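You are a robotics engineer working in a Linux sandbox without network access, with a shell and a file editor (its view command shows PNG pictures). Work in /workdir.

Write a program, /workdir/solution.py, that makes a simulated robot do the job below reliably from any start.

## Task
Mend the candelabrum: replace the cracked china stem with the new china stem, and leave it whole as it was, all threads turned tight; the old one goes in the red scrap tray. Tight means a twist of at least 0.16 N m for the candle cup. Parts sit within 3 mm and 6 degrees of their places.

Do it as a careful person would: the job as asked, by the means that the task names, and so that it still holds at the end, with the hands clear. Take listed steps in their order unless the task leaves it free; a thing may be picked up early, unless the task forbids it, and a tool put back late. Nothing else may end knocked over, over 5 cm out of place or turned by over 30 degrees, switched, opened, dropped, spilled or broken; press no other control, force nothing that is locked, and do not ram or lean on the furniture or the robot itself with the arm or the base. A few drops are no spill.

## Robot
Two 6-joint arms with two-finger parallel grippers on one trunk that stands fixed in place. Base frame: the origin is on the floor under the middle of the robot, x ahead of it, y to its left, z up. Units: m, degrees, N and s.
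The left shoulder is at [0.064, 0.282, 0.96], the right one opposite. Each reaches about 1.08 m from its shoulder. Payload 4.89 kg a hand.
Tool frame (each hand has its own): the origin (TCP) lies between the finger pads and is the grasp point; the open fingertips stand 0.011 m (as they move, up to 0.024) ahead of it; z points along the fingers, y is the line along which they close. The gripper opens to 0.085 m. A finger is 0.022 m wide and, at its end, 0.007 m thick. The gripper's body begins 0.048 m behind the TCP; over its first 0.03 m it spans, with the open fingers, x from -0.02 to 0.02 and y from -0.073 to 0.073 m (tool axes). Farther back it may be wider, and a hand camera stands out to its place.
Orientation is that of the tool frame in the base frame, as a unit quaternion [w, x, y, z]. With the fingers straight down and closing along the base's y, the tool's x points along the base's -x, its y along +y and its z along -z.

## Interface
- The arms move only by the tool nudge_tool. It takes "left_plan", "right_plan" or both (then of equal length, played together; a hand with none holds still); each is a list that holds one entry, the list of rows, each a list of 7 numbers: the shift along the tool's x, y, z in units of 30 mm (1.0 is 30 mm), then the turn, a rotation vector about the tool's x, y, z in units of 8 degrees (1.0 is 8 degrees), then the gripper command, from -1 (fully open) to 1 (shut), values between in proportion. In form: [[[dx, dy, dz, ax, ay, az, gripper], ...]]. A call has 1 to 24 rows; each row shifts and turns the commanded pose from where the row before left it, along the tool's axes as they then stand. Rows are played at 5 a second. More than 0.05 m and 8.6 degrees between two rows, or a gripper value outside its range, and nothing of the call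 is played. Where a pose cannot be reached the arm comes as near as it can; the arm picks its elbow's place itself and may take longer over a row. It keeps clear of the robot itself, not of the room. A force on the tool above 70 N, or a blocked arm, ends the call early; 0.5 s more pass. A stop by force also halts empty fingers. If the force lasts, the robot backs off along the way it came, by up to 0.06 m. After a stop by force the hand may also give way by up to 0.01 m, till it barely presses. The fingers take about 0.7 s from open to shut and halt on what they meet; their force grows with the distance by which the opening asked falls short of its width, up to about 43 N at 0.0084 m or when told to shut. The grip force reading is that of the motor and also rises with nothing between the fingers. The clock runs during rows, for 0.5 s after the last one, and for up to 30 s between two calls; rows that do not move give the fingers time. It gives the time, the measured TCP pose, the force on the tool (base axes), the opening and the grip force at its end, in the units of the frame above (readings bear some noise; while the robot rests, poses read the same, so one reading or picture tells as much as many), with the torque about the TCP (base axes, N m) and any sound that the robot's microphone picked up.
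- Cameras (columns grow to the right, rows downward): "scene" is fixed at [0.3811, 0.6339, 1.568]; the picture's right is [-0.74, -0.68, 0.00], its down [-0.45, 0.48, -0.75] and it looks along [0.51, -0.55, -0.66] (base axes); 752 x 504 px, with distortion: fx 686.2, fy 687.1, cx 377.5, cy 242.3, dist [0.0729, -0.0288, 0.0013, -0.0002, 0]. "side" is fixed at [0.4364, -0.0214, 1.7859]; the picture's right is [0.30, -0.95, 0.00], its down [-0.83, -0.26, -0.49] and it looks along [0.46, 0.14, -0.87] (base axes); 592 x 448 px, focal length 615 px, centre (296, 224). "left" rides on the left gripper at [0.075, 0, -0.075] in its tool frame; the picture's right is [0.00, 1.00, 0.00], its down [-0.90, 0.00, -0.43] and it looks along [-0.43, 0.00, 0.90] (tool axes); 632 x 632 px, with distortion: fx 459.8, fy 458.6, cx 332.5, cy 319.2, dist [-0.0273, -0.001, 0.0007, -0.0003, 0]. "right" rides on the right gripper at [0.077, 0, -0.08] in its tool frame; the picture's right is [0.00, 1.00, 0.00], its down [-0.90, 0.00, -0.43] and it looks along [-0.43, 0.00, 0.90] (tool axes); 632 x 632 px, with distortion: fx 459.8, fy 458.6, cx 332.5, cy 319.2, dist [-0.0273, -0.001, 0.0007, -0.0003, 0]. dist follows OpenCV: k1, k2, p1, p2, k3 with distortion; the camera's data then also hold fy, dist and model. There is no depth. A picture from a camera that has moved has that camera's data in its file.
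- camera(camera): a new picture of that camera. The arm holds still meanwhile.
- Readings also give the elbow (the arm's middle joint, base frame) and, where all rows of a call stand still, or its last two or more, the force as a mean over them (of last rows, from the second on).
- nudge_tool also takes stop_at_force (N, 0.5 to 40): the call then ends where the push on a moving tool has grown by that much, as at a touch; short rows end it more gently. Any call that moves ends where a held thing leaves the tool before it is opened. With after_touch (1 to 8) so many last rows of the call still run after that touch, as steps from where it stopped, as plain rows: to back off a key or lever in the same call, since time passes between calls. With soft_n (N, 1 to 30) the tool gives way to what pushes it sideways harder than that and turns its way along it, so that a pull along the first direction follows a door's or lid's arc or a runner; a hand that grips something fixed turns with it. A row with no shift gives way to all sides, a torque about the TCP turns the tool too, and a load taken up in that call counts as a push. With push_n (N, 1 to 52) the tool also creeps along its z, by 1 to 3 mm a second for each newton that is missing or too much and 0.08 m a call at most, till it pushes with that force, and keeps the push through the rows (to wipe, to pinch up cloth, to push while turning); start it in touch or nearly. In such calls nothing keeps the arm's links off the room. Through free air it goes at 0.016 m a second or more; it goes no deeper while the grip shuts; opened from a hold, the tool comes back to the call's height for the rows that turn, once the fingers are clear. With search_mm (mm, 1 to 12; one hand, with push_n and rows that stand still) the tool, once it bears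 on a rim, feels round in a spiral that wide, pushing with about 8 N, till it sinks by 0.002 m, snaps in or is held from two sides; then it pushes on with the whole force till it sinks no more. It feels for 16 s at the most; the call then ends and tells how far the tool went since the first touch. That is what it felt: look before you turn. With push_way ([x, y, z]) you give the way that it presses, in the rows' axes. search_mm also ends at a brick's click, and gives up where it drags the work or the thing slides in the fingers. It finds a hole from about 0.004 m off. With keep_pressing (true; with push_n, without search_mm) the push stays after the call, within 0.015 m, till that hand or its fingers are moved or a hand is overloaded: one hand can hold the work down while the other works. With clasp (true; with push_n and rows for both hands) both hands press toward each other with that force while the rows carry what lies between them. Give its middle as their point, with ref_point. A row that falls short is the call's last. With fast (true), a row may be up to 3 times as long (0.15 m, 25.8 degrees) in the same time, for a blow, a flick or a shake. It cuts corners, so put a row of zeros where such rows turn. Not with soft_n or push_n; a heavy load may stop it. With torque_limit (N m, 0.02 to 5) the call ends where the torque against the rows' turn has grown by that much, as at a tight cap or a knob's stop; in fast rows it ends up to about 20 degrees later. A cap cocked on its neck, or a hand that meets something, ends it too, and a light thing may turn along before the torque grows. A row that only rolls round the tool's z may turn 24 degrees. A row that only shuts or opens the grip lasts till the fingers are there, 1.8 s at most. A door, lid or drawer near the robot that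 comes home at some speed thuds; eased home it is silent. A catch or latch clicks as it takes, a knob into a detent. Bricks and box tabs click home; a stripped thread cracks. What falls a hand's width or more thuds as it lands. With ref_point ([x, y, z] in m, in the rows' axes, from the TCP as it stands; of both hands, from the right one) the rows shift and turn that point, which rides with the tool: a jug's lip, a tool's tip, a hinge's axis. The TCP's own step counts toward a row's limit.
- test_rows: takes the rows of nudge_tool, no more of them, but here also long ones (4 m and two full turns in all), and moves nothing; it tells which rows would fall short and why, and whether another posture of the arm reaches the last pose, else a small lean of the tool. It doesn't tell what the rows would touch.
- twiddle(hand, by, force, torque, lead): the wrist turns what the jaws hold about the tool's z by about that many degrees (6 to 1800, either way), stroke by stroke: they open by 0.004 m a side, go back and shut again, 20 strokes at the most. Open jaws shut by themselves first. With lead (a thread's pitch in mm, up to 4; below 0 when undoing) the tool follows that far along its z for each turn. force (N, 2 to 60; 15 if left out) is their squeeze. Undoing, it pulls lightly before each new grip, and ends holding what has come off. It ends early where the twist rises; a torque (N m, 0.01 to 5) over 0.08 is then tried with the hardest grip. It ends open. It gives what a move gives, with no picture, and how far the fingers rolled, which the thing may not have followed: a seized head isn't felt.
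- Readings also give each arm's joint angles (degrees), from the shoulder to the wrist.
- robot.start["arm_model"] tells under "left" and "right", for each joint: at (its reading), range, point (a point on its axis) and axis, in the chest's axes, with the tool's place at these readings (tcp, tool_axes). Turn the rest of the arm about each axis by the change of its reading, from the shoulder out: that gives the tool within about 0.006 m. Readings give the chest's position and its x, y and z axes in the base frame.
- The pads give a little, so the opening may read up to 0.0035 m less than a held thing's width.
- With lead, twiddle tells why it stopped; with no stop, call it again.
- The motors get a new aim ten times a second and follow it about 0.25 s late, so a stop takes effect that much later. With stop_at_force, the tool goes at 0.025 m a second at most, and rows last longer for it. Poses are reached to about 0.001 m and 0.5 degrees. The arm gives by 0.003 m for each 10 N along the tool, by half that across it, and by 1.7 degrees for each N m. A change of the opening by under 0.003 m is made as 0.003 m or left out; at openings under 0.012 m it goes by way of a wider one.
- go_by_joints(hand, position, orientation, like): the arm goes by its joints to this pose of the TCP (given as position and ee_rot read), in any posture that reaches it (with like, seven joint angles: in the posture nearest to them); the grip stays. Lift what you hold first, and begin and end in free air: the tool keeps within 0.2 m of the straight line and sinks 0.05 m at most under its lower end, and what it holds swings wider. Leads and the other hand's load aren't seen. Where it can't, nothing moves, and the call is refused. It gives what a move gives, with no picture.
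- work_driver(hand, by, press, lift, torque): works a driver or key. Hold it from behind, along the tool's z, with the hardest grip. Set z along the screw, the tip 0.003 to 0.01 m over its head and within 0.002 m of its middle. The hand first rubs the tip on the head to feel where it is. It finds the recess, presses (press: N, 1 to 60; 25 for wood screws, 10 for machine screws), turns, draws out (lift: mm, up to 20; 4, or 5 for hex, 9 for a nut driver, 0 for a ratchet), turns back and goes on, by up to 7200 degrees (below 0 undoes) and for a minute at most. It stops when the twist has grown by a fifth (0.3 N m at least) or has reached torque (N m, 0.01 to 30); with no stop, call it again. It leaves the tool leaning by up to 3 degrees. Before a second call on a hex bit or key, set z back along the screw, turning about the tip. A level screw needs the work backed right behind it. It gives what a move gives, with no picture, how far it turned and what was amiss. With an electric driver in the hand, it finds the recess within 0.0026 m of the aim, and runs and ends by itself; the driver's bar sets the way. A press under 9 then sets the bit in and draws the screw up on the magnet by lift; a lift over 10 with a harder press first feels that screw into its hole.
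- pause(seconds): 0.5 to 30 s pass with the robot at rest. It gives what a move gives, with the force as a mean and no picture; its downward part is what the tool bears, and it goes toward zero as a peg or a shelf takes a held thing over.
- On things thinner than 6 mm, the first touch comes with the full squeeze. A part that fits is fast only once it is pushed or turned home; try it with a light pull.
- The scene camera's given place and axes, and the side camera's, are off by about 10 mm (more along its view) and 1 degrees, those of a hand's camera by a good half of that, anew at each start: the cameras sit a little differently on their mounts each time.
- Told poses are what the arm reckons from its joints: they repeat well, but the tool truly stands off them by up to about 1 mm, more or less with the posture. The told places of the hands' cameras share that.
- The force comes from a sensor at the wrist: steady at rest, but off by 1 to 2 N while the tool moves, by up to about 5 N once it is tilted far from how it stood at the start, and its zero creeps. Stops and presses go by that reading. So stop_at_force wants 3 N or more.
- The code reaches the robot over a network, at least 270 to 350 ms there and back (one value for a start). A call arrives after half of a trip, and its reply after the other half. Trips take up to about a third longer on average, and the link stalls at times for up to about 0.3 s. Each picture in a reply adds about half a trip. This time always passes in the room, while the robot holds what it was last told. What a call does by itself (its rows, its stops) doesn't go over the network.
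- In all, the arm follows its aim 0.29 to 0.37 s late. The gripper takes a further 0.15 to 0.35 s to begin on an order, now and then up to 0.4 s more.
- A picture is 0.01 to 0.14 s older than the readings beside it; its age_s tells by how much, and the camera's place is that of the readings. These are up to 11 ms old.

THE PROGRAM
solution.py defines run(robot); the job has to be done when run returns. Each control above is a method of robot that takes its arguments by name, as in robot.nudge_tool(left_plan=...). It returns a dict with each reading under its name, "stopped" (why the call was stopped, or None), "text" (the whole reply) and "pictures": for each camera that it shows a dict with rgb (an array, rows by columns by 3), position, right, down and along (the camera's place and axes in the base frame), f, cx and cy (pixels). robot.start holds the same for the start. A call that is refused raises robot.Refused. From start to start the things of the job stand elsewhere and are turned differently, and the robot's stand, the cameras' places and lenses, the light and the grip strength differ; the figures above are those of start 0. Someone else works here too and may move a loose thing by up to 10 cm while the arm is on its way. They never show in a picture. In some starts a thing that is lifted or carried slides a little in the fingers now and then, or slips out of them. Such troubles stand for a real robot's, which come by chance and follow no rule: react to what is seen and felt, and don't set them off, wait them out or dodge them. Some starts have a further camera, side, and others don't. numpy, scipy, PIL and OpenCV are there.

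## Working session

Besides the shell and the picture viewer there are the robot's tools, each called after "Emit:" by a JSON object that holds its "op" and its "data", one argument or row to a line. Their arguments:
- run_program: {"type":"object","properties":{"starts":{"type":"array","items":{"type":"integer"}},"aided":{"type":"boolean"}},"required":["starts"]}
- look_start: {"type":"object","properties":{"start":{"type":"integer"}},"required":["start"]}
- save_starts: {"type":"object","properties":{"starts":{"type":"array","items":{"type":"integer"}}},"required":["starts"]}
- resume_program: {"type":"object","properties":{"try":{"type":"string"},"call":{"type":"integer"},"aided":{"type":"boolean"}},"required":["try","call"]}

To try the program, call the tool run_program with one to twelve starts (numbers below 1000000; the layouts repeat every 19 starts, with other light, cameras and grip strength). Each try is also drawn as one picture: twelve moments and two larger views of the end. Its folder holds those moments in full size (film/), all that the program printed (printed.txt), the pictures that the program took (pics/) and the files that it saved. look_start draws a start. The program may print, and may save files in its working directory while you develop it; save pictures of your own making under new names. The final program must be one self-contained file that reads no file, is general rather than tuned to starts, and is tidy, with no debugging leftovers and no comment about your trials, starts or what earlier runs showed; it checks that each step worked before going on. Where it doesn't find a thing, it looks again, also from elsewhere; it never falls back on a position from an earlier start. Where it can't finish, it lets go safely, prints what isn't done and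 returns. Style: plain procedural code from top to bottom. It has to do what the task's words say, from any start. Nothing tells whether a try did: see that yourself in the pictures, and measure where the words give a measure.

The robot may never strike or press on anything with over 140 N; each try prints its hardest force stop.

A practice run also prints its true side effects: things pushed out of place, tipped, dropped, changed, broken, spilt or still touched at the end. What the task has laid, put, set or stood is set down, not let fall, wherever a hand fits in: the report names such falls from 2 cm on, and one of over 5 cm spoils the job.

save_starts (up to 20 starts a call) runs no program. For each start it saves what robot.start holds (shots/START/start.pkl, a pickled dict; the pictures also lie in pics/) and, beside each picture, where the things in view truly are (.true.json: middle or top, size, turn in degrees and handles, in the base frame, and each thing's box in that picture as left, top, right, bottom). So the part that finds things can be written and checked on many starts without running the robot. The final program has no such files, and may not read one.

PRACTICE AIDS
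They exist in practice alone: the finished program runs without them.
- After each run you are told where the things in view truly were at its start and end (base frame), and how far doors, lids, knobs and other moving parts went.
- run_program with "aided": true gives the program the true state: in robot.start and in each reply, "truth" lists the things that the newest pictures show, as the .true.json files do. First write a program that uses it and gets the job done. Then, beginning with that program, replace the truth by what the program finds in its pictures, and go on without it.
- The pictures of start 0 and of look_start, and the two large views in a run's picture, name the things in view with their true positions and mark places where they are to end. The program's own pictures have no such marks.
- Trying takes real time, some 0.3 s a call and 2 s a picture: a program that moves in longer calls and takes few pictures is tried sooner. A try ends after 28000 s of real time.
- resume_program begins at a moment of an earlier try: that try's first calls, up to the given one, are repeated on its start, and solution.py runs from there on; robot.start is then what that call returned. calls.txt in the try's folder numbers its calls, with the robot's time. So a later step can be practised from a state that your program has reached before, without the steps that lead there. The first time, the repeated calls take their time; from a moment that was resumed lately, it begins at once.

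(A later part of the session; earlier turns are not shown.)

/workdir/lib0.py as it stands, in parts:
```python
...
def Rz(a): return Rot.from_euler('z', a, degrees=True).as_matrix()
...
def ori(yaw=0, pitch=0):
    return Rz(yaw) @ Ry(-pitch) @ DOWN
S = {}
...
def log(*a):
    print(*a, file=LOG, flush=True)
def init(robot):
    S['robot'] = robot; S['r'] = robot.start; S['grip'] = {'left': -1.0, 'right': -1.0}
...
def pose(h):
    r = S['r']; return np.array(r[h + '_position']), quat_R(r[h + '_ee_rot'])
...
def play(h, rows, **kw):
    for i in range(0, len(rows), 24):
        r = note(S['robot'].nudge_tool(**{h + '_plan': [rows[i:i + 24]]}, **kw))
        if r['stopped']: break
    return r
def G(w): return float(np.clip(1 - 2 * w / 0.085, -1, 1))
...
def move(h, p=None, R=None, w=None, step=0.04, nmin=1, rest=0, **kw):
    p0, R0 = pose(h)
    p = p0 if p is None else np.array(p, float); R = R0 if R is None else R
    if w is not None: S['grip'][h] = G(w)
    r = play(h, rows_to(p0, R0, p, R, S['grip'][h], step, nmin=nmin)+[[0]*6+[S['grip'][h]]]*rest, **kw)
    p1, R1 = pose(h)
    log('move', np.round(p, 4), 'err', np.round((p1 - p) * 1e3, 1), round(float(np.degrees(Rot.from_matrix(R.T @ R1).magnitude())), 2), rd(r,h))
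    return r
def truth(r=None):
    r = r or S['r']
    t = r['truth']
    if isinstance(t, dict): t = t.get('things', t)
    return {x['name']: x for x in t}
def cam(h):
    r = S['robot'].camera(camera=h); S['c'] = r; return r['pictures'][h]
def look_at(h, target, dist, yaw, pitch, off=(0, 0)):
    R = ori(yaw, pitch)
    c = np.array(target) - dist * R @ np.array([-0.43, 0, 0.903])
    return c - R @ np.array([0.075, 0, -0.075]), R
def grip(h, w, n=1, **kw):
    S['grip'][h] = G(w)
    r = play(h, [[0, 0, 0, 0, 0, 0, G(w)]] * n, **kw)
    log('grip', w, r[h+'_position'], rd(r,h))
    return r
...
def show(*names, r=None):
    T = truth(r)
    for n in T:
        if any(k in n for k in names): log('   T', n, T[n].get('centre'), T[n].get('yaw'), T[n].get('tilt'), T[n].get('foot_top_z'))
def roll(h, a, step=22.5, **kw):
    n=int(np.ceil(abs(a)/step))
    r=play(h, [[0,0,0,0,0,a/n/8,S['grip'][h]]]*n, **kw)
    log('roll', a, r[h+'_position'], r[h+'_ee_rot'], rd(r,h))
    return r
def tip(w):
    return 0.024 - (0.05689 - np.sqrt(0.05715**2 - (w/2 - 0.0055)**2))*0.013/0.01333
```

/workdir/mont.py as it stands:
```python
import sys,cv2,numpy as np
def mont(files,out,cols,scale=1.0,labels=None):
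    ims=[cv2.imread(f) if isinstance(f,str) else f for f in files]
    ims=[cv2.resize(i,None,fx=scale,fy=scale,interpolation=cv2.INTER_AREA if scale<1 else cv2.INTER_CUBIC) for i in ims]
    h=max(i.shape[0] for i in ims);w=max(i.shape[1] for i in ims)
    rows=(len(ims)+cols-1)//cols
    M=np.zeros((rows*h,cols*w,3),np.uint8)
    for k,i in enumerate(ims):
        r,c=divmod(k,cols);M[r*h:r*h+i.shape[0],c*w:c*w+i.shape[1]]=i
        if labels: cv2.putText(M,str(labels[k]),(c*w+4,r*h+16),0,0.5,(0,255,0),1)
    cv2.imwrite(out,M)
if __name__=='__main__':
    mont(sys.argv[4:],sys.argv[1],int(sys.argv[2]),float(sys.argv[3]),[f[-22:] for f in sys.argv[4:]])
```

```bash
cd /workdir; cat > geo.py <<'E'
import json,cv2,numpy as np
def load(f):
    d=json.load(open(f.replace('.png','.json')))
    d={k:(np.array(v) if isinstance(v,list) else v) for k,v in d.items()}
    d['rgb']=cv2.imread(f)[:,:,::-1].copy()
    return d
def KD(p): return np.array([[p['f'],0,p['cx']],[0,p.get('fy',p['f']),p['cy']],[0,0,1.]]),np.array(p.get('dist',np.zeros(5)),float)
def ray(p,uv):
    K,D=KD(p); n=cv2.undistortPoints(np.array(uv,float).reshape(-1,1,2),K,D).reshape(-1,2)
    return n[:,:1]*p['right']+n[:,1:]*p['down']+p['along']
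def onz(p,uv,z):
    d=ray(p,uv); return p['position']+d*((z-p['position'][2])/d[:,2:])
E
python3 -c "
from geo import *
print(onz(load('runs/003_start2/pics/017_left.png'),[220,414],0.769),onz(load('runs/003_start2/pics/017_left.png'),[213,435],0.787))
print(onz(load('runs/003_start2/pics/014_left.png'),[326,339],0.787))
print(onz(load('runs/003_start2/pics/012_left.png'),[324,341],0.98))
"
cat > ex.py <<'E'
def lower(h, z, fine=0.008, R=None, f=4):
    p,R0=pose(h); R=R0 if R is None else R
    if p[2]>z+fine: move(h,[p[0],p[1],z+fine],R,step=0.02,rest=2)
    return move(h,[p[0],p[1],z-0.004],R,step=0.0008,stop_at_force=f)
def run(robot):
    init(robot)
    h='left'; S['grip'][h]=1
    c=np.array([0.762,0.2045]); F=0.769
    def at(xy,z): return [xy[0],xy[1],z]
    def info(*n):
        cam(h); show(*n, r=S['c'])
    move(h,at(c,1.02),ori(90),step=0.01); info('cup')
    move(h,at(c,1.02),ori(0)); 
    s=[0.68,0.34]
    move(h,at(s,1.02),ori(0)); lower(h,F+0.041,R=ori(0)); info('cup'); grip(h,0.06); info('cup')
    move(h,at(s,1.02),ori(0))
    # pan
    R=ori(-4-90+180)
    R=ori(86)
    move(h,at(c,1.02),R,0.075); info('pan'); move(h,at(c,0.9245+tip(0.052)),R,step=0.02,rest=2); info('pan'); grip(h,0,3)
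    move(h,at(c,1.0),R,step=0.005,rest=2); info('pan','arm','foot')
    s=[0.68,0.42]
    move(h,at(s,1.0),ori(0)); lower(h,F+0.0015+tip(0.052),R=ori(0)); grip(h,0.075); info('pan')
    move(h,at(s,1.0),ori(0))
    # arm
    move(h,at(c,1.0),R,0.05); info('arm'); move(h,at(c,0.9005+tip(0.027)),R,step=0.02,rest=2); info('arm'); grip(h,0,3)
    move(h,at(c,1.0),R,step=0.005,rest=2); info('collar','arm','foot')
    s=[0.78,0.41]
    move(h,at([0.7,0.3],1.0),R); move(h,at([0.77,0.40],1.0),R)
    R2=ori(30)
    move(h,at([0.77,0.40],1.0),R2)
    lower(h,F+0.0025+tip(0.027),R=R2); info('arm'); grip(h,0.05); info('arm')
    move(h,at([0.77,0.40],1.0),R2); info('arm')
    # collar
    R=ori(0)
    move(h,at(c,1.0),R,0.06); info('collar'); move(h,at(c,0.8845+tip(0.036)),R,step=0.02,rest=2); info('collar'); grip(h,0,3)
    move(h,at(c,1.0),R,step=0.005,rest=2); info('collar','crack','foot')
    s=[0.68,0.49]
    move(h,at(s,1.0),R); lower(h,F+0.0015+tip(0.036),R=R); grip(h,0.06); info('collar')
    move(h,at(s,1.0),R); info('collar')
    # stem
    R=ori(0,40); zt=R[:,2]
    g=np.array(at(c,0.876))-zt*0.005
    move(h,g-zt*0.12,R,0.07); info('crack'); move(h,g,R,step=0.02,rest=2); info('crack'); grip(h,0,3); info('crack')
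    move(h,g+[0,0,0.08],R,step=0.005,rest=2); info('crack','foot')
    move(h,g+[0,0,0.165],R,step=0.01,rest=2); info('crack','foot')
E
cat lib0.py ex.py > solution.py
```

```text
[[0.83037345 0.39760414 0.769     ]] [[0.82914325 0.39829445 0.787     ]]
[[0.8301594  0.39666416 0.787     ]]
[[0.76215207 0.19940848 0.98      ]]
```

Emit:
{"op": "resume_program", "data": {
  "try": "runs/006_start2",
  "call": 91,
  "aided": true
}}

```text
start 2: the program ran to its end; ended at 299 s after 64 calls; force stops 0; side effects: cb stem old is still touched; picture: runs/007_start2/film.png
truly, at the start (base frame, m): marble foot middle [0.762, 0.204, 0.859], turned -94.0 degrees; new china stem middle [0.712, -0.111, 0.809], turned -105.0 degrees; brass collar middle [0.762, 0.204, 0.891], turned -94.0 degrees; brass arm piece middle [0.762, 0.204, 0.927], turned -94.0 degrees; drip pan middle [0.762, 0.204, 0.93], turned -94.0 degrees; candle cup middle [0.762, 0.204, 0.958], turned -94.0 degrees; cracked china stem middle [0.762, 0.204, 0.843], turned -94.0 degrees; red scrap tray top [0.788, -0.217, 0.773], turned -90.0 degrees
truly, at the end (base frame, m): marble foot middle [0.762, 0.205, 0.859], turned -93.0 degrees; new china stem middle [0.712, -0.111, 0.809], turned -105.0 degrees; brass collar middle [0.677, 0.491, 0.777], turned -93.0 degrees; brass arm piece middle [0.756, 0.424, 0.792], turned -150.0 degrees; drip pan middle [0.68, 0.421, 0.776], turned -177.0 degrees; candle cup middle [0.678, 0.339, 0.79], turned -4.0 degrees; cracked china stem middle [0.761, 0.205, 1.008], turned -93.0 degrees; red scrap tray top [0.788, -0.217, 0.773], turned -90.0 degrees; blue felt board middle [0.761, 0.118, 0.773], turned -90.0 degrees; candelabrum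 leaflet middle [0.98, -0.07, 0.905], turned -90.0 degrees
truly, parts that move: jewelry bath switch turns from 0 (shut) to 50 (open) degrees: -0 at the start, -0 to -0 on the way, -0 at the end; price dial turns from -100 (shut) to 100 (open) degrees: -100 at the start, -100 to -100 on the way, -100 at the end; ticket press lever turns from 0 (shut) to 45 (open) degrees: -0 at the start, -0 to -0 on the way, -0 at the end
```

```bash
cd /workdir; D=$(ls -d runs/* | tail -1); cat $D/log.txt; ls $D/pics/*.png | xargs -n1 basename | tr '\n' ' '
```

```text
move [0.762  0.2045 1.02  ] err [ 0.  -0.6 -0.5] 0.49 F[-0.2, -0.2, -1.5] M[0.02, -0.01, -0.02] w 0.0311 26.3 t177.9 
   T candle cup [0.762, 0.205, 0.999] 87.0 1 [0.977, 1.021]
move [0.762  0.2045 1.02  ] err [ 0.  -0.6 -0.5] 0.41 F[-0.3, 0.0, -1.6] M[-0.01, -0.04, -0.01] w 0.0311 27.0 t181.8 
move [0.68 0.34 1.02] err [-0.5  0.2  1.1] 0.2 F[0.0, 0.4, -1.1] M[-0.05, 0.01, 0.0] w 0.0311 27.1 t183.5 
move [0.6795 0.3402 0.818 ] err [ 0.   0.4 -0.7] 0.2 F[0.34, 0.2, -1.1] M[0.0, 0.01, 0.0] w 0.0311 26.3 t187.1 
move [0.6795 0.3402 0.806 ] err [0.4 0.5 4.9] 0.2 F[0.1, -0.1, -0.3] M[0.0, -0.04, 0.0] w 0.0311 27.1 t190.4 stopped in row 12 (left hand): the force on the tool changed by as much as was asked; the commanded pose now lies on the row's line, as far along as the tool got
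   T candle cup [0.68, 0.341, 0.791] -3.0 0 [0.769, 0.812]
grip 0.06 [0.6798, 0.3406, 0.811] F[-0.29, 0.1, -0.29] M[-0.03, -0.03, 0.0] w 0.0596 0.2 t192.7 
   T candle cup [0.679, 0.341, 0.79] -3.0 0 [0.769, 0.812]
move [0.68 0.34 1.02] err [-0.8  0.7 -0.1] 0.47 F[-0.1, 0.1, -1.0] M[-0.04, -0.01, -0.01] w 0.0596 0.1 t195.4 
move [0.762  0.2045 1.02  ] err [ 0.4 -0.1  0.7] 0.28 F[0.2, 0.4, -0.6] M[-0.06, 0.04, 0.0] w 0.0747 0.0 t198.5 
   T drip pan [0.762, 0.205, 0.93] -93.0 0 [0.923, 0.937]
move [0.762  0.2045 0.945 ] err [ 0.3  0.1 -0.3] 0.16 F[0.13, -0.09, -0.6] M[0.02, -0.04, 0.0] w 0.0747 0.1 t201.2 
   T drip pan [0.762, 0.205, 0.93] -93.0 0 [0.923, 0.937]
grip 0 [0.7622, 0.2046, 0.9449] F[-0.24, -0.17, -0.09] M[0.0, -0.02, 0.01] w 0.0525 27.0 t204.1 
move [0.762  0.2045 1.    ] err [-0.2  0.2  0. ] 0.16 F[-0.41, -0.23, -1.21] M[-0.01, -0.05, -0.02] w 0.0525 25.9 t207.8 
   T marble foot [0.762, 0.205, 0.859] -93.0 0 [0.769, 0.949]
   T brass arm piece [0.762, 0.205, 0.927] -93.0 0 [0.898, 0.956]
   T drip pan [0.762, 0.205, 0.985] -93.0 0 [0.978, 0.993]
move [0.68 0.42 1.  ] err [0.1 0.  0.4] 0.41 F[0.1, -0.3, -0.9] M[0.03, 0.02, 0.01] w 0.0525 27.0 t211.5 
move [0.6801 0.42   0.799 ] err [ 0.5 -0.7 -0.4] 0.16 F[0.07, 0.08, -1.14] M[-0.02, 0.01, 0.0] w 0.0525 26.5 t215.0 
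move [0.6801 0.42   0.787 ] err [ 0.7 -0.6  3.8] 0.16 F[0.0, 0.2, -0.6] M[-0.03, 0.0, 0.01] w 0.0525 26.5 t218.8 stopped in row 14 (left hand): the force on the tool changed by as much as was asked; the commanded pose now lies on the row's line, as far along as the tool got
grip 0.075 [0.6808, 0.4194, 0.7909] F[-0.12, -0.03, -0.35] M[0.0, -0.01, 0.0] w 0.0755 0.0 t220.6 
   T drip pan [0.68, 0.42, 0.776] -179.0 0 [0.769, 0.783]
move [0.68 0.42 1.  ] err [0.1 0.5 0.4] 0.5 F[0.0, 0.4, -0.8] M[-0.07, 0.01, -0.02] w 0.0755 0.1 t223.2 
move [0.762  0.2045 1.    ] err [ 0.5 -0.3 -1.4] 0.22 F[-0.2, 0.4, -0.9] M[-0.09, 0.0, -0.01] w 0.0496 0.1 t226.4 
   T brass arm piece [0.762, 0.205, 0.927] -93.0 0 [0.898, 0.956]
move [0.762  0.2045 0.9242] err [-0.2  0.3  0.2] 0.16 F[0.04, -0.1, -0.28] M[0.01, -0.03, 0.01] w 0.0496 0.0 t229.1 
   T brass arm piece [0.762, 0.205, 0.927] -93.0 0 [0.898, 0.956]
grip 0 [0.7619, 0.2048, 0.9245] F[0.16, -0.2, 0.13] M[-0.01, -0.07, 0.0] w 0.0289 26.4 t231.5 
move [0.762  0.2045 1.    ] err [0.2 0.5 0.1] 0.6 F[-0.14, 0.07, -3.18] M[-0.02, 0.0, -0.02] w 0.0289 26.9 t236.1 
   T marble foot [0.762, 0.205, 0.859] -93.0 0 [0.769, 0.949]
   T brass collar [0.762, 0.205, 0.891] -93.0 0 [0.883, 0.899]
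   T brass arm piece [0.762, 0.205, 1.003] -94.0 1 [0.973, 1.032]
move [0.7 0.3 1. ] err [-1.2 -0.8 -1.1] 0.49 F[0.4, 0.1, -3.3] M[0.0, 0.07, -0.01] w 0.0289 26.9 t238.2 
move [0.77 0.4  1.  ] err [ 0.7  0.9 -0.2] 0.18 F[-0.2, 0.0, -3.1] M[0.0, -0.01, 0.01] w 0.0289 27.0 t240.2 
move [0.77 0.4  1.  ] err [-0.4 -0.8 -0.3] 0.55 F[-0.2, 0.1, -3.2] M[-0.03, -0.01, 0.0] w 0.0289 26.3 t242.6 
move [0.7696 0.3992 0.8032] err [1.  0.3 2.7] 0.26 F[-0.57, 0.2, 0.49] M[0.03, -0.03, 0.15] w 0.0289 27.3 t245.9 
move [0.7696 0.3992 0.7912] err [ 0.8  0.1 14.7] 0.47 F[-0.2, 0.0, -2.7] M[-0.01, -0.02, 0.01] w 0.0289 27.0 t247.3 stopped in row 3 (left hand): the force on the tool changed by as much as was asked; the commanded pose now lies on the row's line, as far along as the tool got
   T brass arm piece [0.773, 0.401, 0.808] -149.0 8 [0.763, 0.854]
grip 0.05 [0.7706, 0.3995, 0.806] F[-0.38, 0.06, -1.04] M[-0.01, -0.05, 0.0] w 0.0503 0.0 t249.4 
   T brass arm piece [0.772, 0.403, 0.808] -149.0 9 [0.761, 0.855]
move [0.77 0.4  1.  ] err [-0.9 -0.5 -0.4] 0.26 F[-0.4, 0.0, -0.8] M[-0.02, -0.04, -0.01] w 0.0503 0.1 t251.9 
   T brass arm piece [0.772, 0.403, 0.808] -149.0 9 [0.761, 0.855]
move [0.762  0.2045 1.    ] err [ 0.1  0.4 -1.1] 0.41 F[-0.1, 0.7, -0.6] M[-0.11, 0.02, 0.0] w 0.0603 0.0 t254.4 
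   T brass collar [0.762, 0.205, 0.891] -93.0 0 [0.883, 0.899]
move [0.762  0.2045 0.9074] err [ 0.8 -0.5  0.1] 0.34 F[-0.24, 0.17, -0.53] M[-0.03, -0.03, 0.0] w 0.0603 0.1 t257.3 
   T brass collar [0.762, 0.205, 0.891] -93.0 0 [0.883, 0.899]
grip 0 [0.7627, 0.204, 0.9076] F[-0.46, 0.13, -0.39] M[-0.07, -0.05, -0.01] w 0.0359 26.9 t260.0 
move [0.762  0.2045 1.    ] err [ 0.6 -0.5  1. ] 0.43 F[-0.07, 0.01, -1.52] M[0.0, 0.02, -0.02] w 0.0359 26.6 t265.1 
   T marble foot [0.762, 0.205, 0.859] -93.0 0 [0.769, 0.949]
   T brass collar [0.762, 0.205, 0.984] -93.0 0 [0.976, 0.992]
   T cracked china stem [0.762, 0.205, 0.843] -93.0 0 [0.803, 0.883]
move [0.68 0.49 1.  ] err [-2.2  0.  -0.6] 0.57 F[0.0, 0.0, -1.2] M[-0.01, 0.0, -0.02] w 0.0359 26.7 t268.3 
move [0.6778 0.49   0.8014] err [-0.1  0.3 -0. ] 0.54 F[-0.06, 0.32, -1.11] M[-0.05, -0.05, 0.0] w 0.0359 26.6 t271.7 
move [0.6778 0.49   0.7894] err [0.  0.2 4.3] 0.47 F[-0.4, 0.4, 0.3] M[-0.03, 0.0, 0.0] w 0.0359 27.0 t275.5 stopped in row 15 (left hand): the force on the tool changed by as much as was asked; the commanded pose now lies on the row's line, as far along as the tool got
grip 0.06 [0.6778, 0.4902, 0.7937] F[-0.03, 0.25, -0.26] M[-0.05, 0.0, 0.01] w 0.0599 0.0 t277.3 
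   T brass collar [0.677, 0.491, 0.777] -93.0 0 [0.769, 0.785]
move [0.68 0.49 1.  ] err [0.4 0.7 0.1] 0.34 F[-0.1, -0.2, -1.1] M[0.03, -0.01, -0.02] w 0.0599 0.0 t280.0 
   T brass collar [0.677, 0.491, 0.777] -93.0 0 [0.769, 0.785]
move [0.6817 0.2045 0.9718] err [ 0.8 -0.1  0. ] 0.38 F[-2.0, 2.2, -1.3] M[-0.26, -0.38, -0.22] w 0.0699 0.1 t283.2 
   T cracked china stem [0.762, 0.205, 0.843] -93.0 0 [0.803, 0.883]
move [0.7588 0.2045 0.8798] err [ 0.9 -0.1  0.2] 0.34 F[-2.24, 1.86, -1.31] M[-0.25, -0.48, -0.2] w 0.0699 0.1 t286.3 
   T cracked china stem [0.762, 0.205, 0.843] -93.0 0 [0.803, 0.883]
grip 0 [0.7595, 0.2044, 0.8801] F[-2.82, 1.74, -1.02] M[-0.23, -0.44, -0.18] w 0.0292 26.8 t289.1 
   T cracked china stem [0.762, 0.205, 0.843] -93.0 0 [0.803, 0.883]
move [0.7588 0.2045 0.9598] err [ 0.  -0.6 -0.4] 0.29 F[-2.28, 1.77, -2.93] M[-0.17, -0.5, -0.17] w 0.0292 26.7 t294.2 
   T marble foot [0.762, 0.205, 0.859] -93.0 0 [0.769, 0.949]
   T cracked china stem [0.761, 0.204, 0.922] -93.0 0 [0.882, 0.962]
move [0.7588 0.2045 1.0448] err [0.  0.1 0.2] 0.32 F[-2.44, 1.94, -2.96] M[-0.2, -0.5, -0.18] w 0.0292 27.3 t297.9 
   T marble foot [0.762, 0.205, 0.859] -93.0 0 [0.769, 0.949]
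   T cracked china stem [0.761, 0.205, 1.008] -93.0 0 [0.968, 1.048]
120_left.png 126_left.png 128_left.png 132_left.png 134_left.png 138_left.png 144_left.png 147_left.png 149_left.png 153_left.png 159_left.png 162_left.png 164_left.png 166_left.png 168_left.png 172_left.png 177_left.png 180_left.png 182_left.png 184_left.png 186_left.png 188_left.png 191_left.png 
```

```bash
cd /workdir; P=runs/007_start2/pics; python3 mont.py v/a.png 4 0.75 $P/{120,128,132,134,138,144,147,149,153,164,166,168}_left.png;  python3 mont.py v/b.png 4 0.75 $P/{172,177,180,182,184,186,188,191}_left.png
```

```text
(no output)
```

View /workdir/v/a.png

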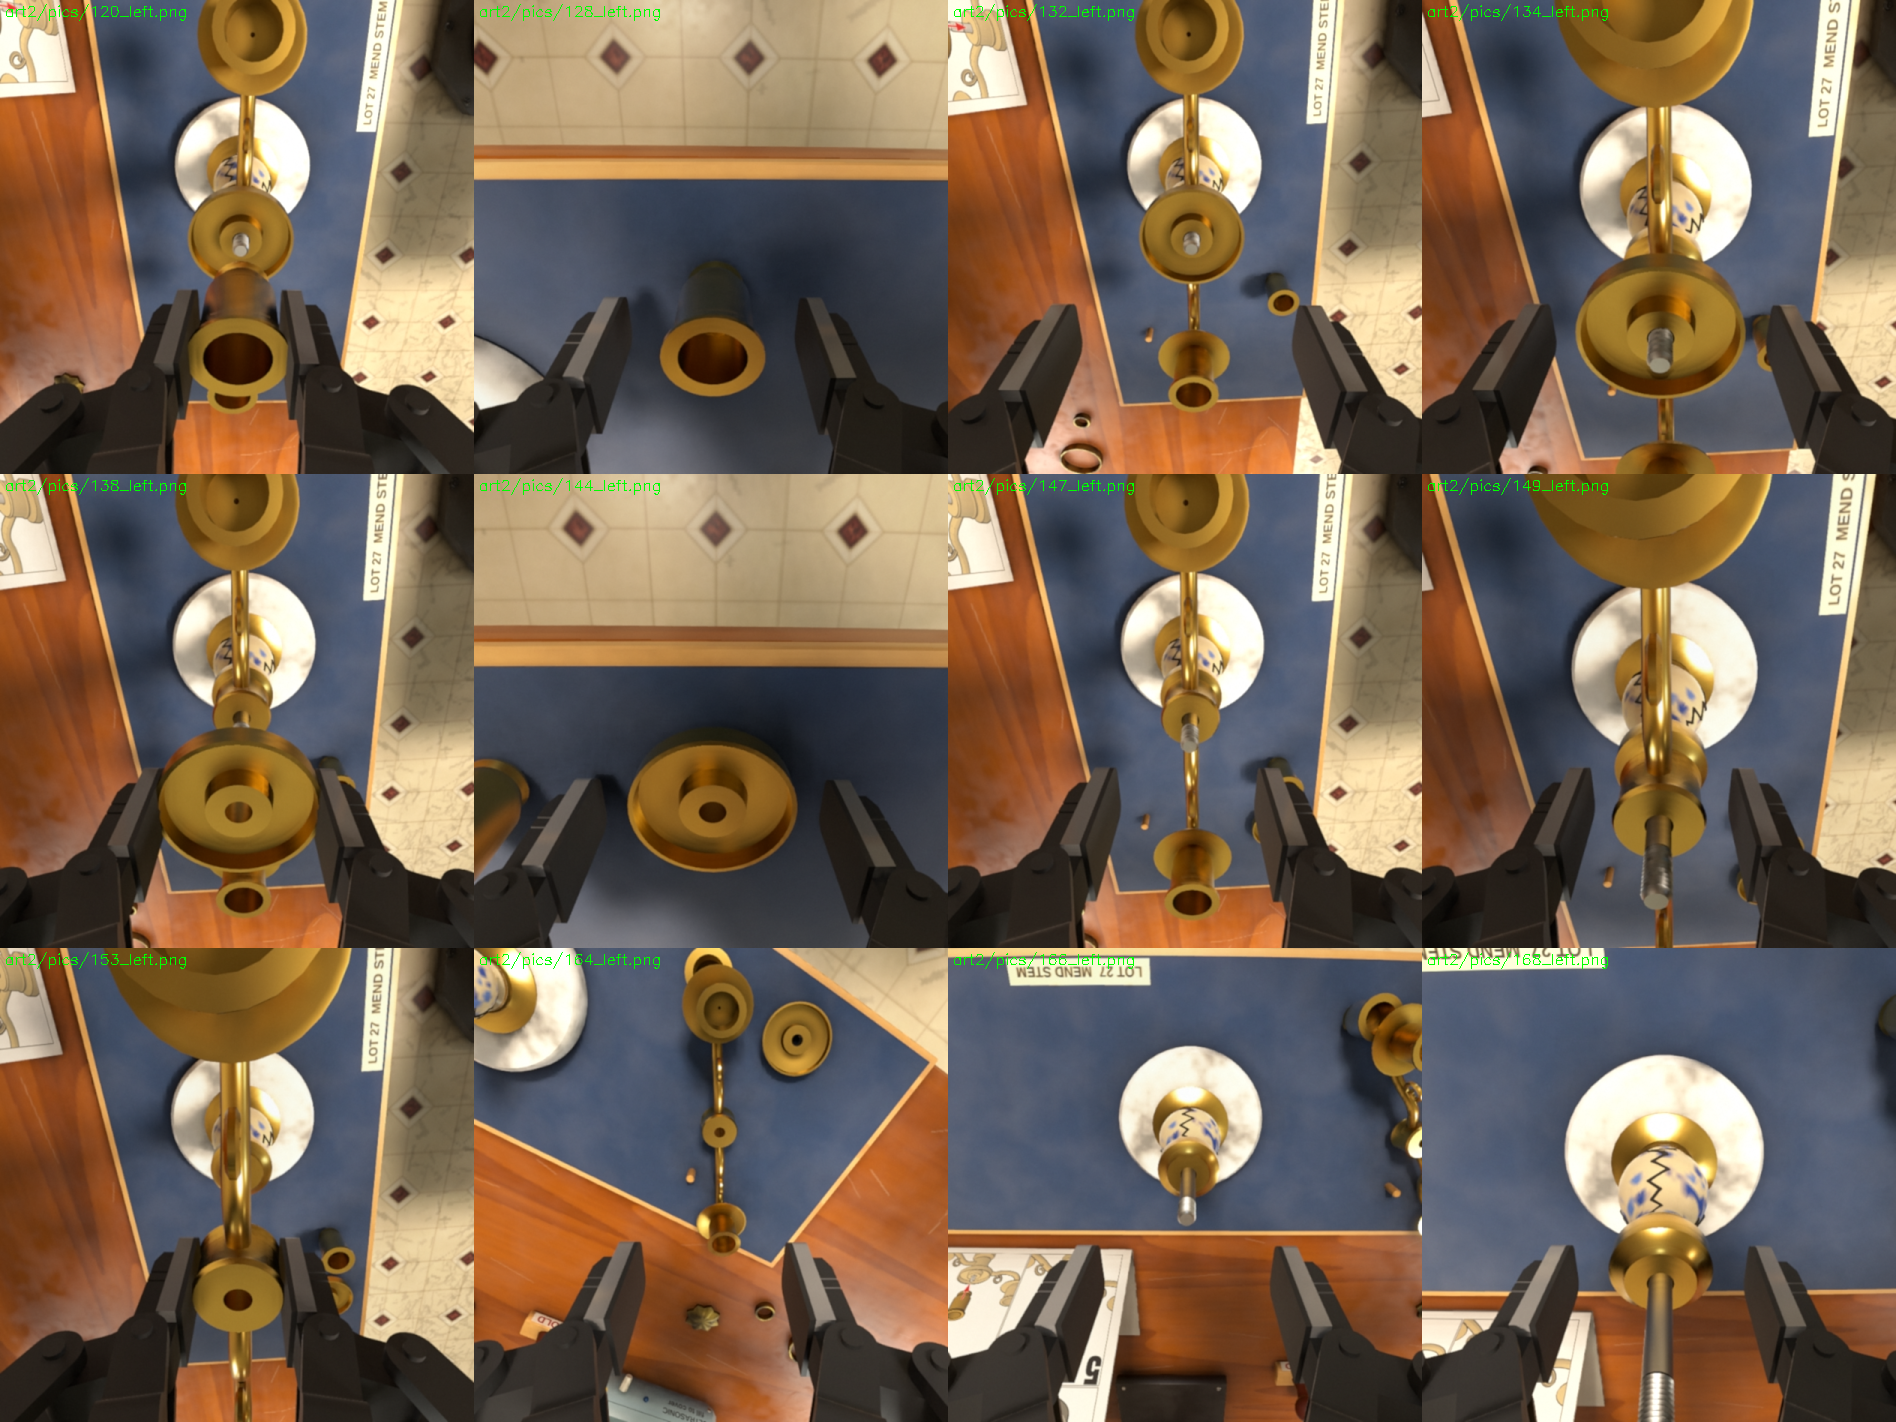

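View /workdir/v/b.png

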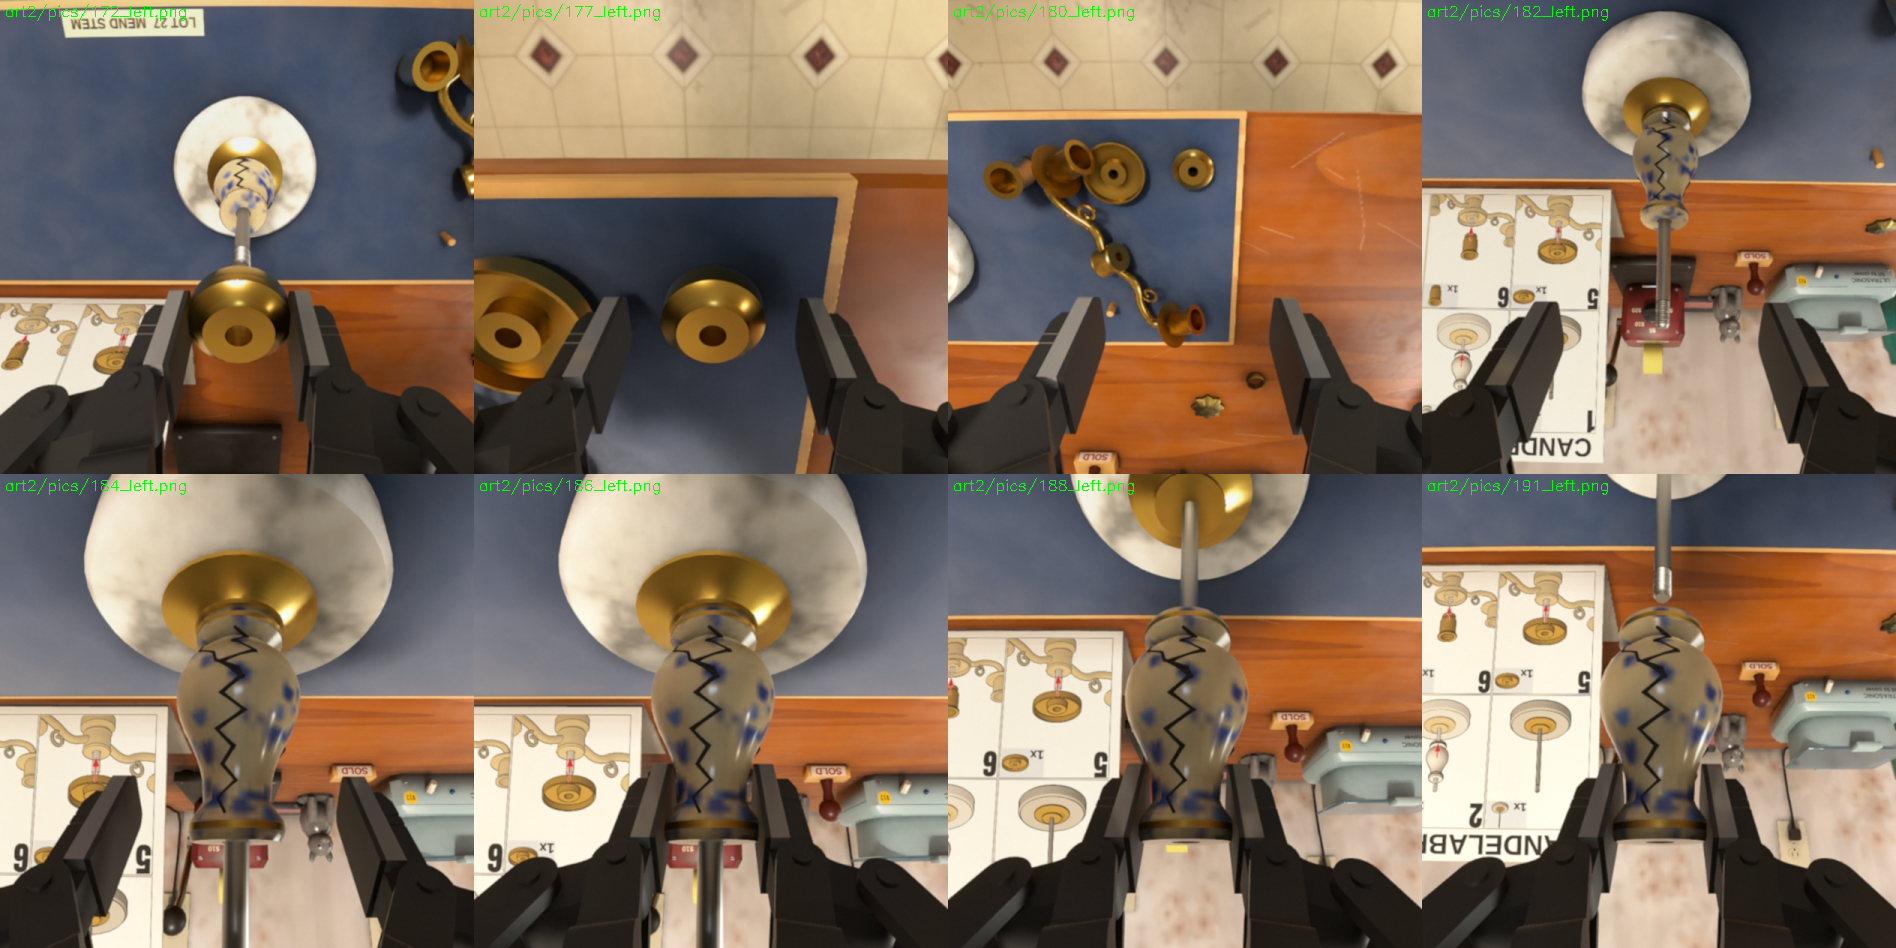

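```bash
cd /workdir; cat > ex.py <<'E'
h='left'; F=0.769
def at(xy,z): return np.array([xy[0],xy[1],z])
KN={}
def see():
    cam(h); KN.update(truth(S['c'])); return KN
def inhand(n,tag):
    T=truth()
    if n not in T: log('   H',tag,n,'unseen'); return None
    p,R=pose(h); c=np.array(T[n]['centre']); log('   H',tag,n,np.round((c-p)*1e3,1),T[n]['yaw'],T[n]['tilt'],'w',S['r']['left_width']); return c-p
def lower(z, R, xy=None, fine=0.006, f=4):
    p,R0=pose(h); xy=p[:2] if xy is None else xy
    if p[2]>z+fine: move(h,at(xy,z+fine),R,step=0.02,rest=2)
    return move(h,at(xy,z-0.004),R,step=0.0008,stop_at_force=f)
P={'candle cup':(0.032,0.018,0.043),'drip pan':(0.052,0.0015,0.014),'brass arm piece':(0.029,0.0015,0.056),'brass collar':(0.036,0.0015,0.016)}
SEAT={'candle cup':0.937,'drip pan':0.923,'brass arm piece':0.899,'brass collar':0.883}
def zt(n): return P[n][1]+tip(P[n][0])
def pick(n,z0,R,zup):
    for k in range(3):
        xy=np.array(KN[n]['centre'][:2])
        move(h,at(xy,max(z0+zt(n)+0.06,zup)),R,P[n][0]+0.022,rest=1); see()
        if np.hypot(*(KN[n]['centre'][:2]-xy))<0.003: break
        log('!!! MOVED',n,xy,KN[n])
    xy=np.array(KN[n]['centre'][:2])
    move(h,at(xy,z0+zt(n)),R,step=0.02,rest=2); see(); grip(h,0,2); inhand(n,'gripped')
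    move(h,at(xy,zup),R,step=0.008,rest=1); see(); inhand(n,'lifted')
def put(n,xy,R,zup):
    move(h,at(xy,zup),R,rest=1); see(); o=inhand(n,'carried')
    move(h,at(xy-o[:2],F+zt(n)+0.03),R,step=0.02,rest=1); see(); o=inhand(n,'low')
    lower(F+zt(n),R,xy-o[:2],fine=0.022 if 'arm' in n else 0.006); inhand(n,'down'); grip(h,P[n][0]+0.022); move(h,at(xy,zup),R,step=0.02); see(); show(n)
def mount(n,R):
    c=np.array(KN['marble foot']['centre'][:2])
    move(h,at(c,0.949+zt(n)+0.02 if 'cup' not in n else 0.949+0.048),R,rest=1); see(); o=inhand(n,'carried'); show('foot')
    c=np.array(KN['marble foot']['centre'][:2])
    xy=c-o[:2]
    move(h,at(xy,0.949+zt(n)+0.003),R,rest=2); see(); inhand(n,'over')
    move(h,at(xy,0.949+zt(n)-0.008),R,step=0.0008,stop_at_force=4); inhand(n,'entered')
    if 'cup' in n: return xy
    lower(SEAT[n]+zt(n),R,xy); inhand(n,'down'); grip(h,P[n][0]+0.022); move(h,at(xy,1.0),R,step=0.02); see(); show(n,'foot')
def stemgrip(base,yaw):
    R=ori(yaw,40); return np.array(base)+[0,0,0.073]-R[:,2]*0.005,R
def az(xy): return np.degrees(np.arctan2(xy[1]-0.42,xy[0]-0.06))
def run(robot):
    init(robot); KN.update(truth())
    move('right',[0.40,-0.42,1.2],ori(0))
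    for y in (0.45,0.2,-0.05):
        move(h,[0.62,y,1.2],ori(0,0),rest=1); see()
    for yaw,pitch,d in ((-50,0,0.34),(0,0,0.34),(50,0,0.34),(0,30,0.32),(-35,35,0.28),(25,35,0.28),(0,10,0.26)):
        c=np.array(KN['marble foot']['centre'][:2])
        p,R=look_at(h,at(c,0.88),d,yaw,pitch); move(h,p,R,rest=2); see()
    b=np.array(KN['blue felt board']['centre'][:2]); c=np.array(KN['marble foot']['centre'][:2])
    show('foot','board','new','tray')
    psi=(KN['brass arm piece']['yaw']+90)%180-90
    move(h, at(c,1.01), ori(0,0), 0.048,rest=1); see(); c=np.array(KN['marble foot']['centre'][:2])
    z=0.978
    move(h, at(c,1.01), ori(-90,0))
    for i in range(14):
        move(h, at(c,z), ori(-90,0), step=0.02, rest=1)
        g=G(0.045); up=[0,0,-0.001/0.03,0,0,0,1]
        play(h,[[0]*6+[1],up]+[[0,0,0,0,0,-22.5/8,1]]*8+([[0]*6+[g],[0,0,0.0004/0.03,0,0,0,g]]+[[0,0,0,0,0,22.5/8,g]]*8 if i<13 else []))
        z+=0.000625
    S['grip'][h]=1
    move(h,at(c,1.005),ori(90),step=0.003,rest=2); see(); inhand('candle cup','lifted'); show('foot','arm')
    spots={'candle cup':b+[-0.075,0.37],'drip pan':b+[-0.075,0.29],'brass collar':b+[-0.075,0.21],'brass arm piece':b+[0.069,0.279]}
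    put('candle cup',spots['candle cup'],ori(0),1.005)
    R=ori(psi); pick('drip pan',0.923,R,0.995); put('drip pan',spots['drip pan'],ori(0),0.995)
    RA=ori(90*np.sign(psi))
    pick('brass arm piece',0.899,R,0.995); put('brass arm piece',spots['brass arm piece'],RA,0.995)
    pick('brass collar',0.883,ori(0),0.995); put('brass collar',spots['brass collar'],ori(0),0.995)
    n='cracked china stem'; c=np.array(KN['marble foot']['centre'][:2])
    g,R=stemgrip(at(c,0.803),az(c))
    move(h,g-R[:,2]*0.13,R,0.06,rest=1); see(); move(h,g,R,step=0.02,rest=2); see(); grip(h,0,2); inhand(n,'gripped')
    move(h,g+[0,0,0.16],R,step=0.008,rest=1); see(); inhand(n,'lifted')
    t=KN['red scrap tray']; t=np.array(t.get('top',t.get('centre'))[:2])
    g,R=stemgrip(at(t,0.773),az(t))
    move(h,g+[-0.05,0.03,0.17],R,rest=1); see(); inhand(n,'carried')
    move(h,g+[0,0,0.04],R,rest=1); see(); inhand(n,'low'); show('tray')
    lower(g[2],R,g[:2]); inhand(n,'down'); grip(h,0.06); move(h,g-R[:,2]*0.06,R,step=0.02); move(h,g-R[:,2]*0.12+[0,0,0.08],R); see(); show(n)
    n='new china stem'
    for k in range(3):
        s=np.array(KN[n]['centre'][:2]); yaw=az(s)
        if abs((Rz(-yaw)@at(c-s,0))[1])<0.10 and (Rz(-yaw)@at(c-s,0))[0]<0: yaw+=45*np.sign((Rz(-yaw)@at(c-s,0))[1])
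        g,R=stemgrip(at(s,F),yaw)
        move(h,g-R[:,2]*0.1+[0,0,0.1],R,0.06); move(h,g-R[:,2]*0.08,R,0.06,rest=1); see()
        if np.hypot(*(KN[n]['centre'][:2]-s))<0.003: break
        log('!!! MOVED',n,s,KN[n])
    move(h,g,R,step=0.02,rest=2); see(); grip(h,0,2); inhand(n,'gripped')
    move(h,g+[0,0,0.03],R,step=0.008,rest=1); see(); inhand(n,'lifted')
    move(h,g+[0,0,0.2],R)
    g,R=stemgrip(at(c,0.949),az(c))
    move(h,g+[0,0,0.02],R,rest=2); see(); o=inhand(n,'carried'); c=np.array(KN['marble foot']['centre'][:2]); xy=c-o[:2]
    move(h,at(xy,g[2]+0.003),R,rest=2); see(); inhand(n,'over')
    move(h,at(xy,g[2]-0.008),R,step=0.0008,stop_at_force=4); inhand(n,'entered')
    lower(g[2]-0.146,R,xy); inhand(n,'down'); grip(h,0.06); move(h,pose(h)[0]-R[:,2]*0.13,R,step=0.02); see(); show(n,'foot')
    move(h,pose(h)[0]+[0,0,0.03],ori(0))
    pick('brass collar',F,ori(0),0.99); mount('brass collar',ori(0))
    pick('brass arm piece',F,RA,0.99); mount('brass arm piece',ori(psi))
    pick('drip pan',F,ori(0),0.99); mount('drip pan',ori(psi))
    pick('candle cup',F,ori(0),1.005); xy=mount('candle cup',ori(90))
    z=pose(h)[0][2]
    for i in range(17):
        move(h,at(xy,z),ori(90),rest=1)
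        g=G(0.045); S['grip'][h]=1
        play(h,[[0]*6+[1],[0,0,0.001/0.03,0,0,0,1]])
        r=roll(h,180,step=22.5 if i<10 else 6,torque_limit=0.2); show('cup','foot','arm')
        if r['stopped']: break
        grip(h,0.045); roll(h,-180); z-=0.000625
    for k in range(4): roll(h,3); move(h,rest=2)
    show('cup','foot','arm'); grip(h,0.06); move(h,at(xy-[0.1,0],1.05),ori(0)); see()
E
cat lib0.py ex.py > solution.py
```

```text
(no output)
```

Emit:
{"op": "run_program", "data": {
  "starts": [2],
  "aided": true
}}

```text
start 2: the program ran to its end; ended at 681 s after 318 calls; force stops 0; side effects: cb arms on the floor; picture: runs/008_start2/film.png
truly, at the start (base frame, m): marble foot middle [0.762, 0.204, 0.859], turned -94.0 degrees; new china stem middle [0.712, -0.111, 0.809], turned -105.0 degrees; brass collar middle [0.762, 0.204, 0.891], turned -94.0 degrees; brass arm piece middle [0.762, 0.204, 0.927], turned -94.0 degrees; drip pan middle [0.762, 0.204, 0.93], turned -94.0 degrees; candle cup middle [0.762, 0.204, 0.958], turned -94.0 degrees; cracked china stem middle [0.762, 0.204, 0.843], turned -94.0 degrees; red scrap tray top [0.788, -0.217, 0.773], turned -90.0 degrees
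truly, at the end (base frame, m): marble foot middle [0.763, 0.205, 0.859], turned -94.0 degrees; new china stem middle [0.763, 0.204, 0.843], turned -85.0 degrees; brass collar middle [0.763, 0.205, 0.891], turned -99.0 degrees; brass arm piece middle [0.92, -0.057, 0.046], turned -179.0 degrees; drip pan middle [0.763, 0.205, 0.906], turned -97.0 degrees; candle cup middle [0.787, 0.033, 0.783], turned 45.0 degrees; cracked china stem middle [0.789, -0.217, 0.813], turned -117.0 degrees; red scrap tray top [0.788, -0.217, 0.773], turned -90.0 degrees; blue felt board middle [0.761, 0.118, 0.773], turned -90.0 degrees; candelabrum leaflet middle [0.98, -0.07, 0.905], turned -90.0 degrees
truly, parts that move: jewelry bath lid turns from 0 (shut) to 105 (open) degrees: -0 at the start, -0 to -0 on the way, -0 at the end; price dial turns from -100 (shut) to 100 (open) degrees: -100 at the start, -100 to -100 on the way, -100 at the end; ticket press lever turns from 0 (shut) to 45 (open) degrees: -0 at the start, -0 to -0 on the way, -0 at the end
```

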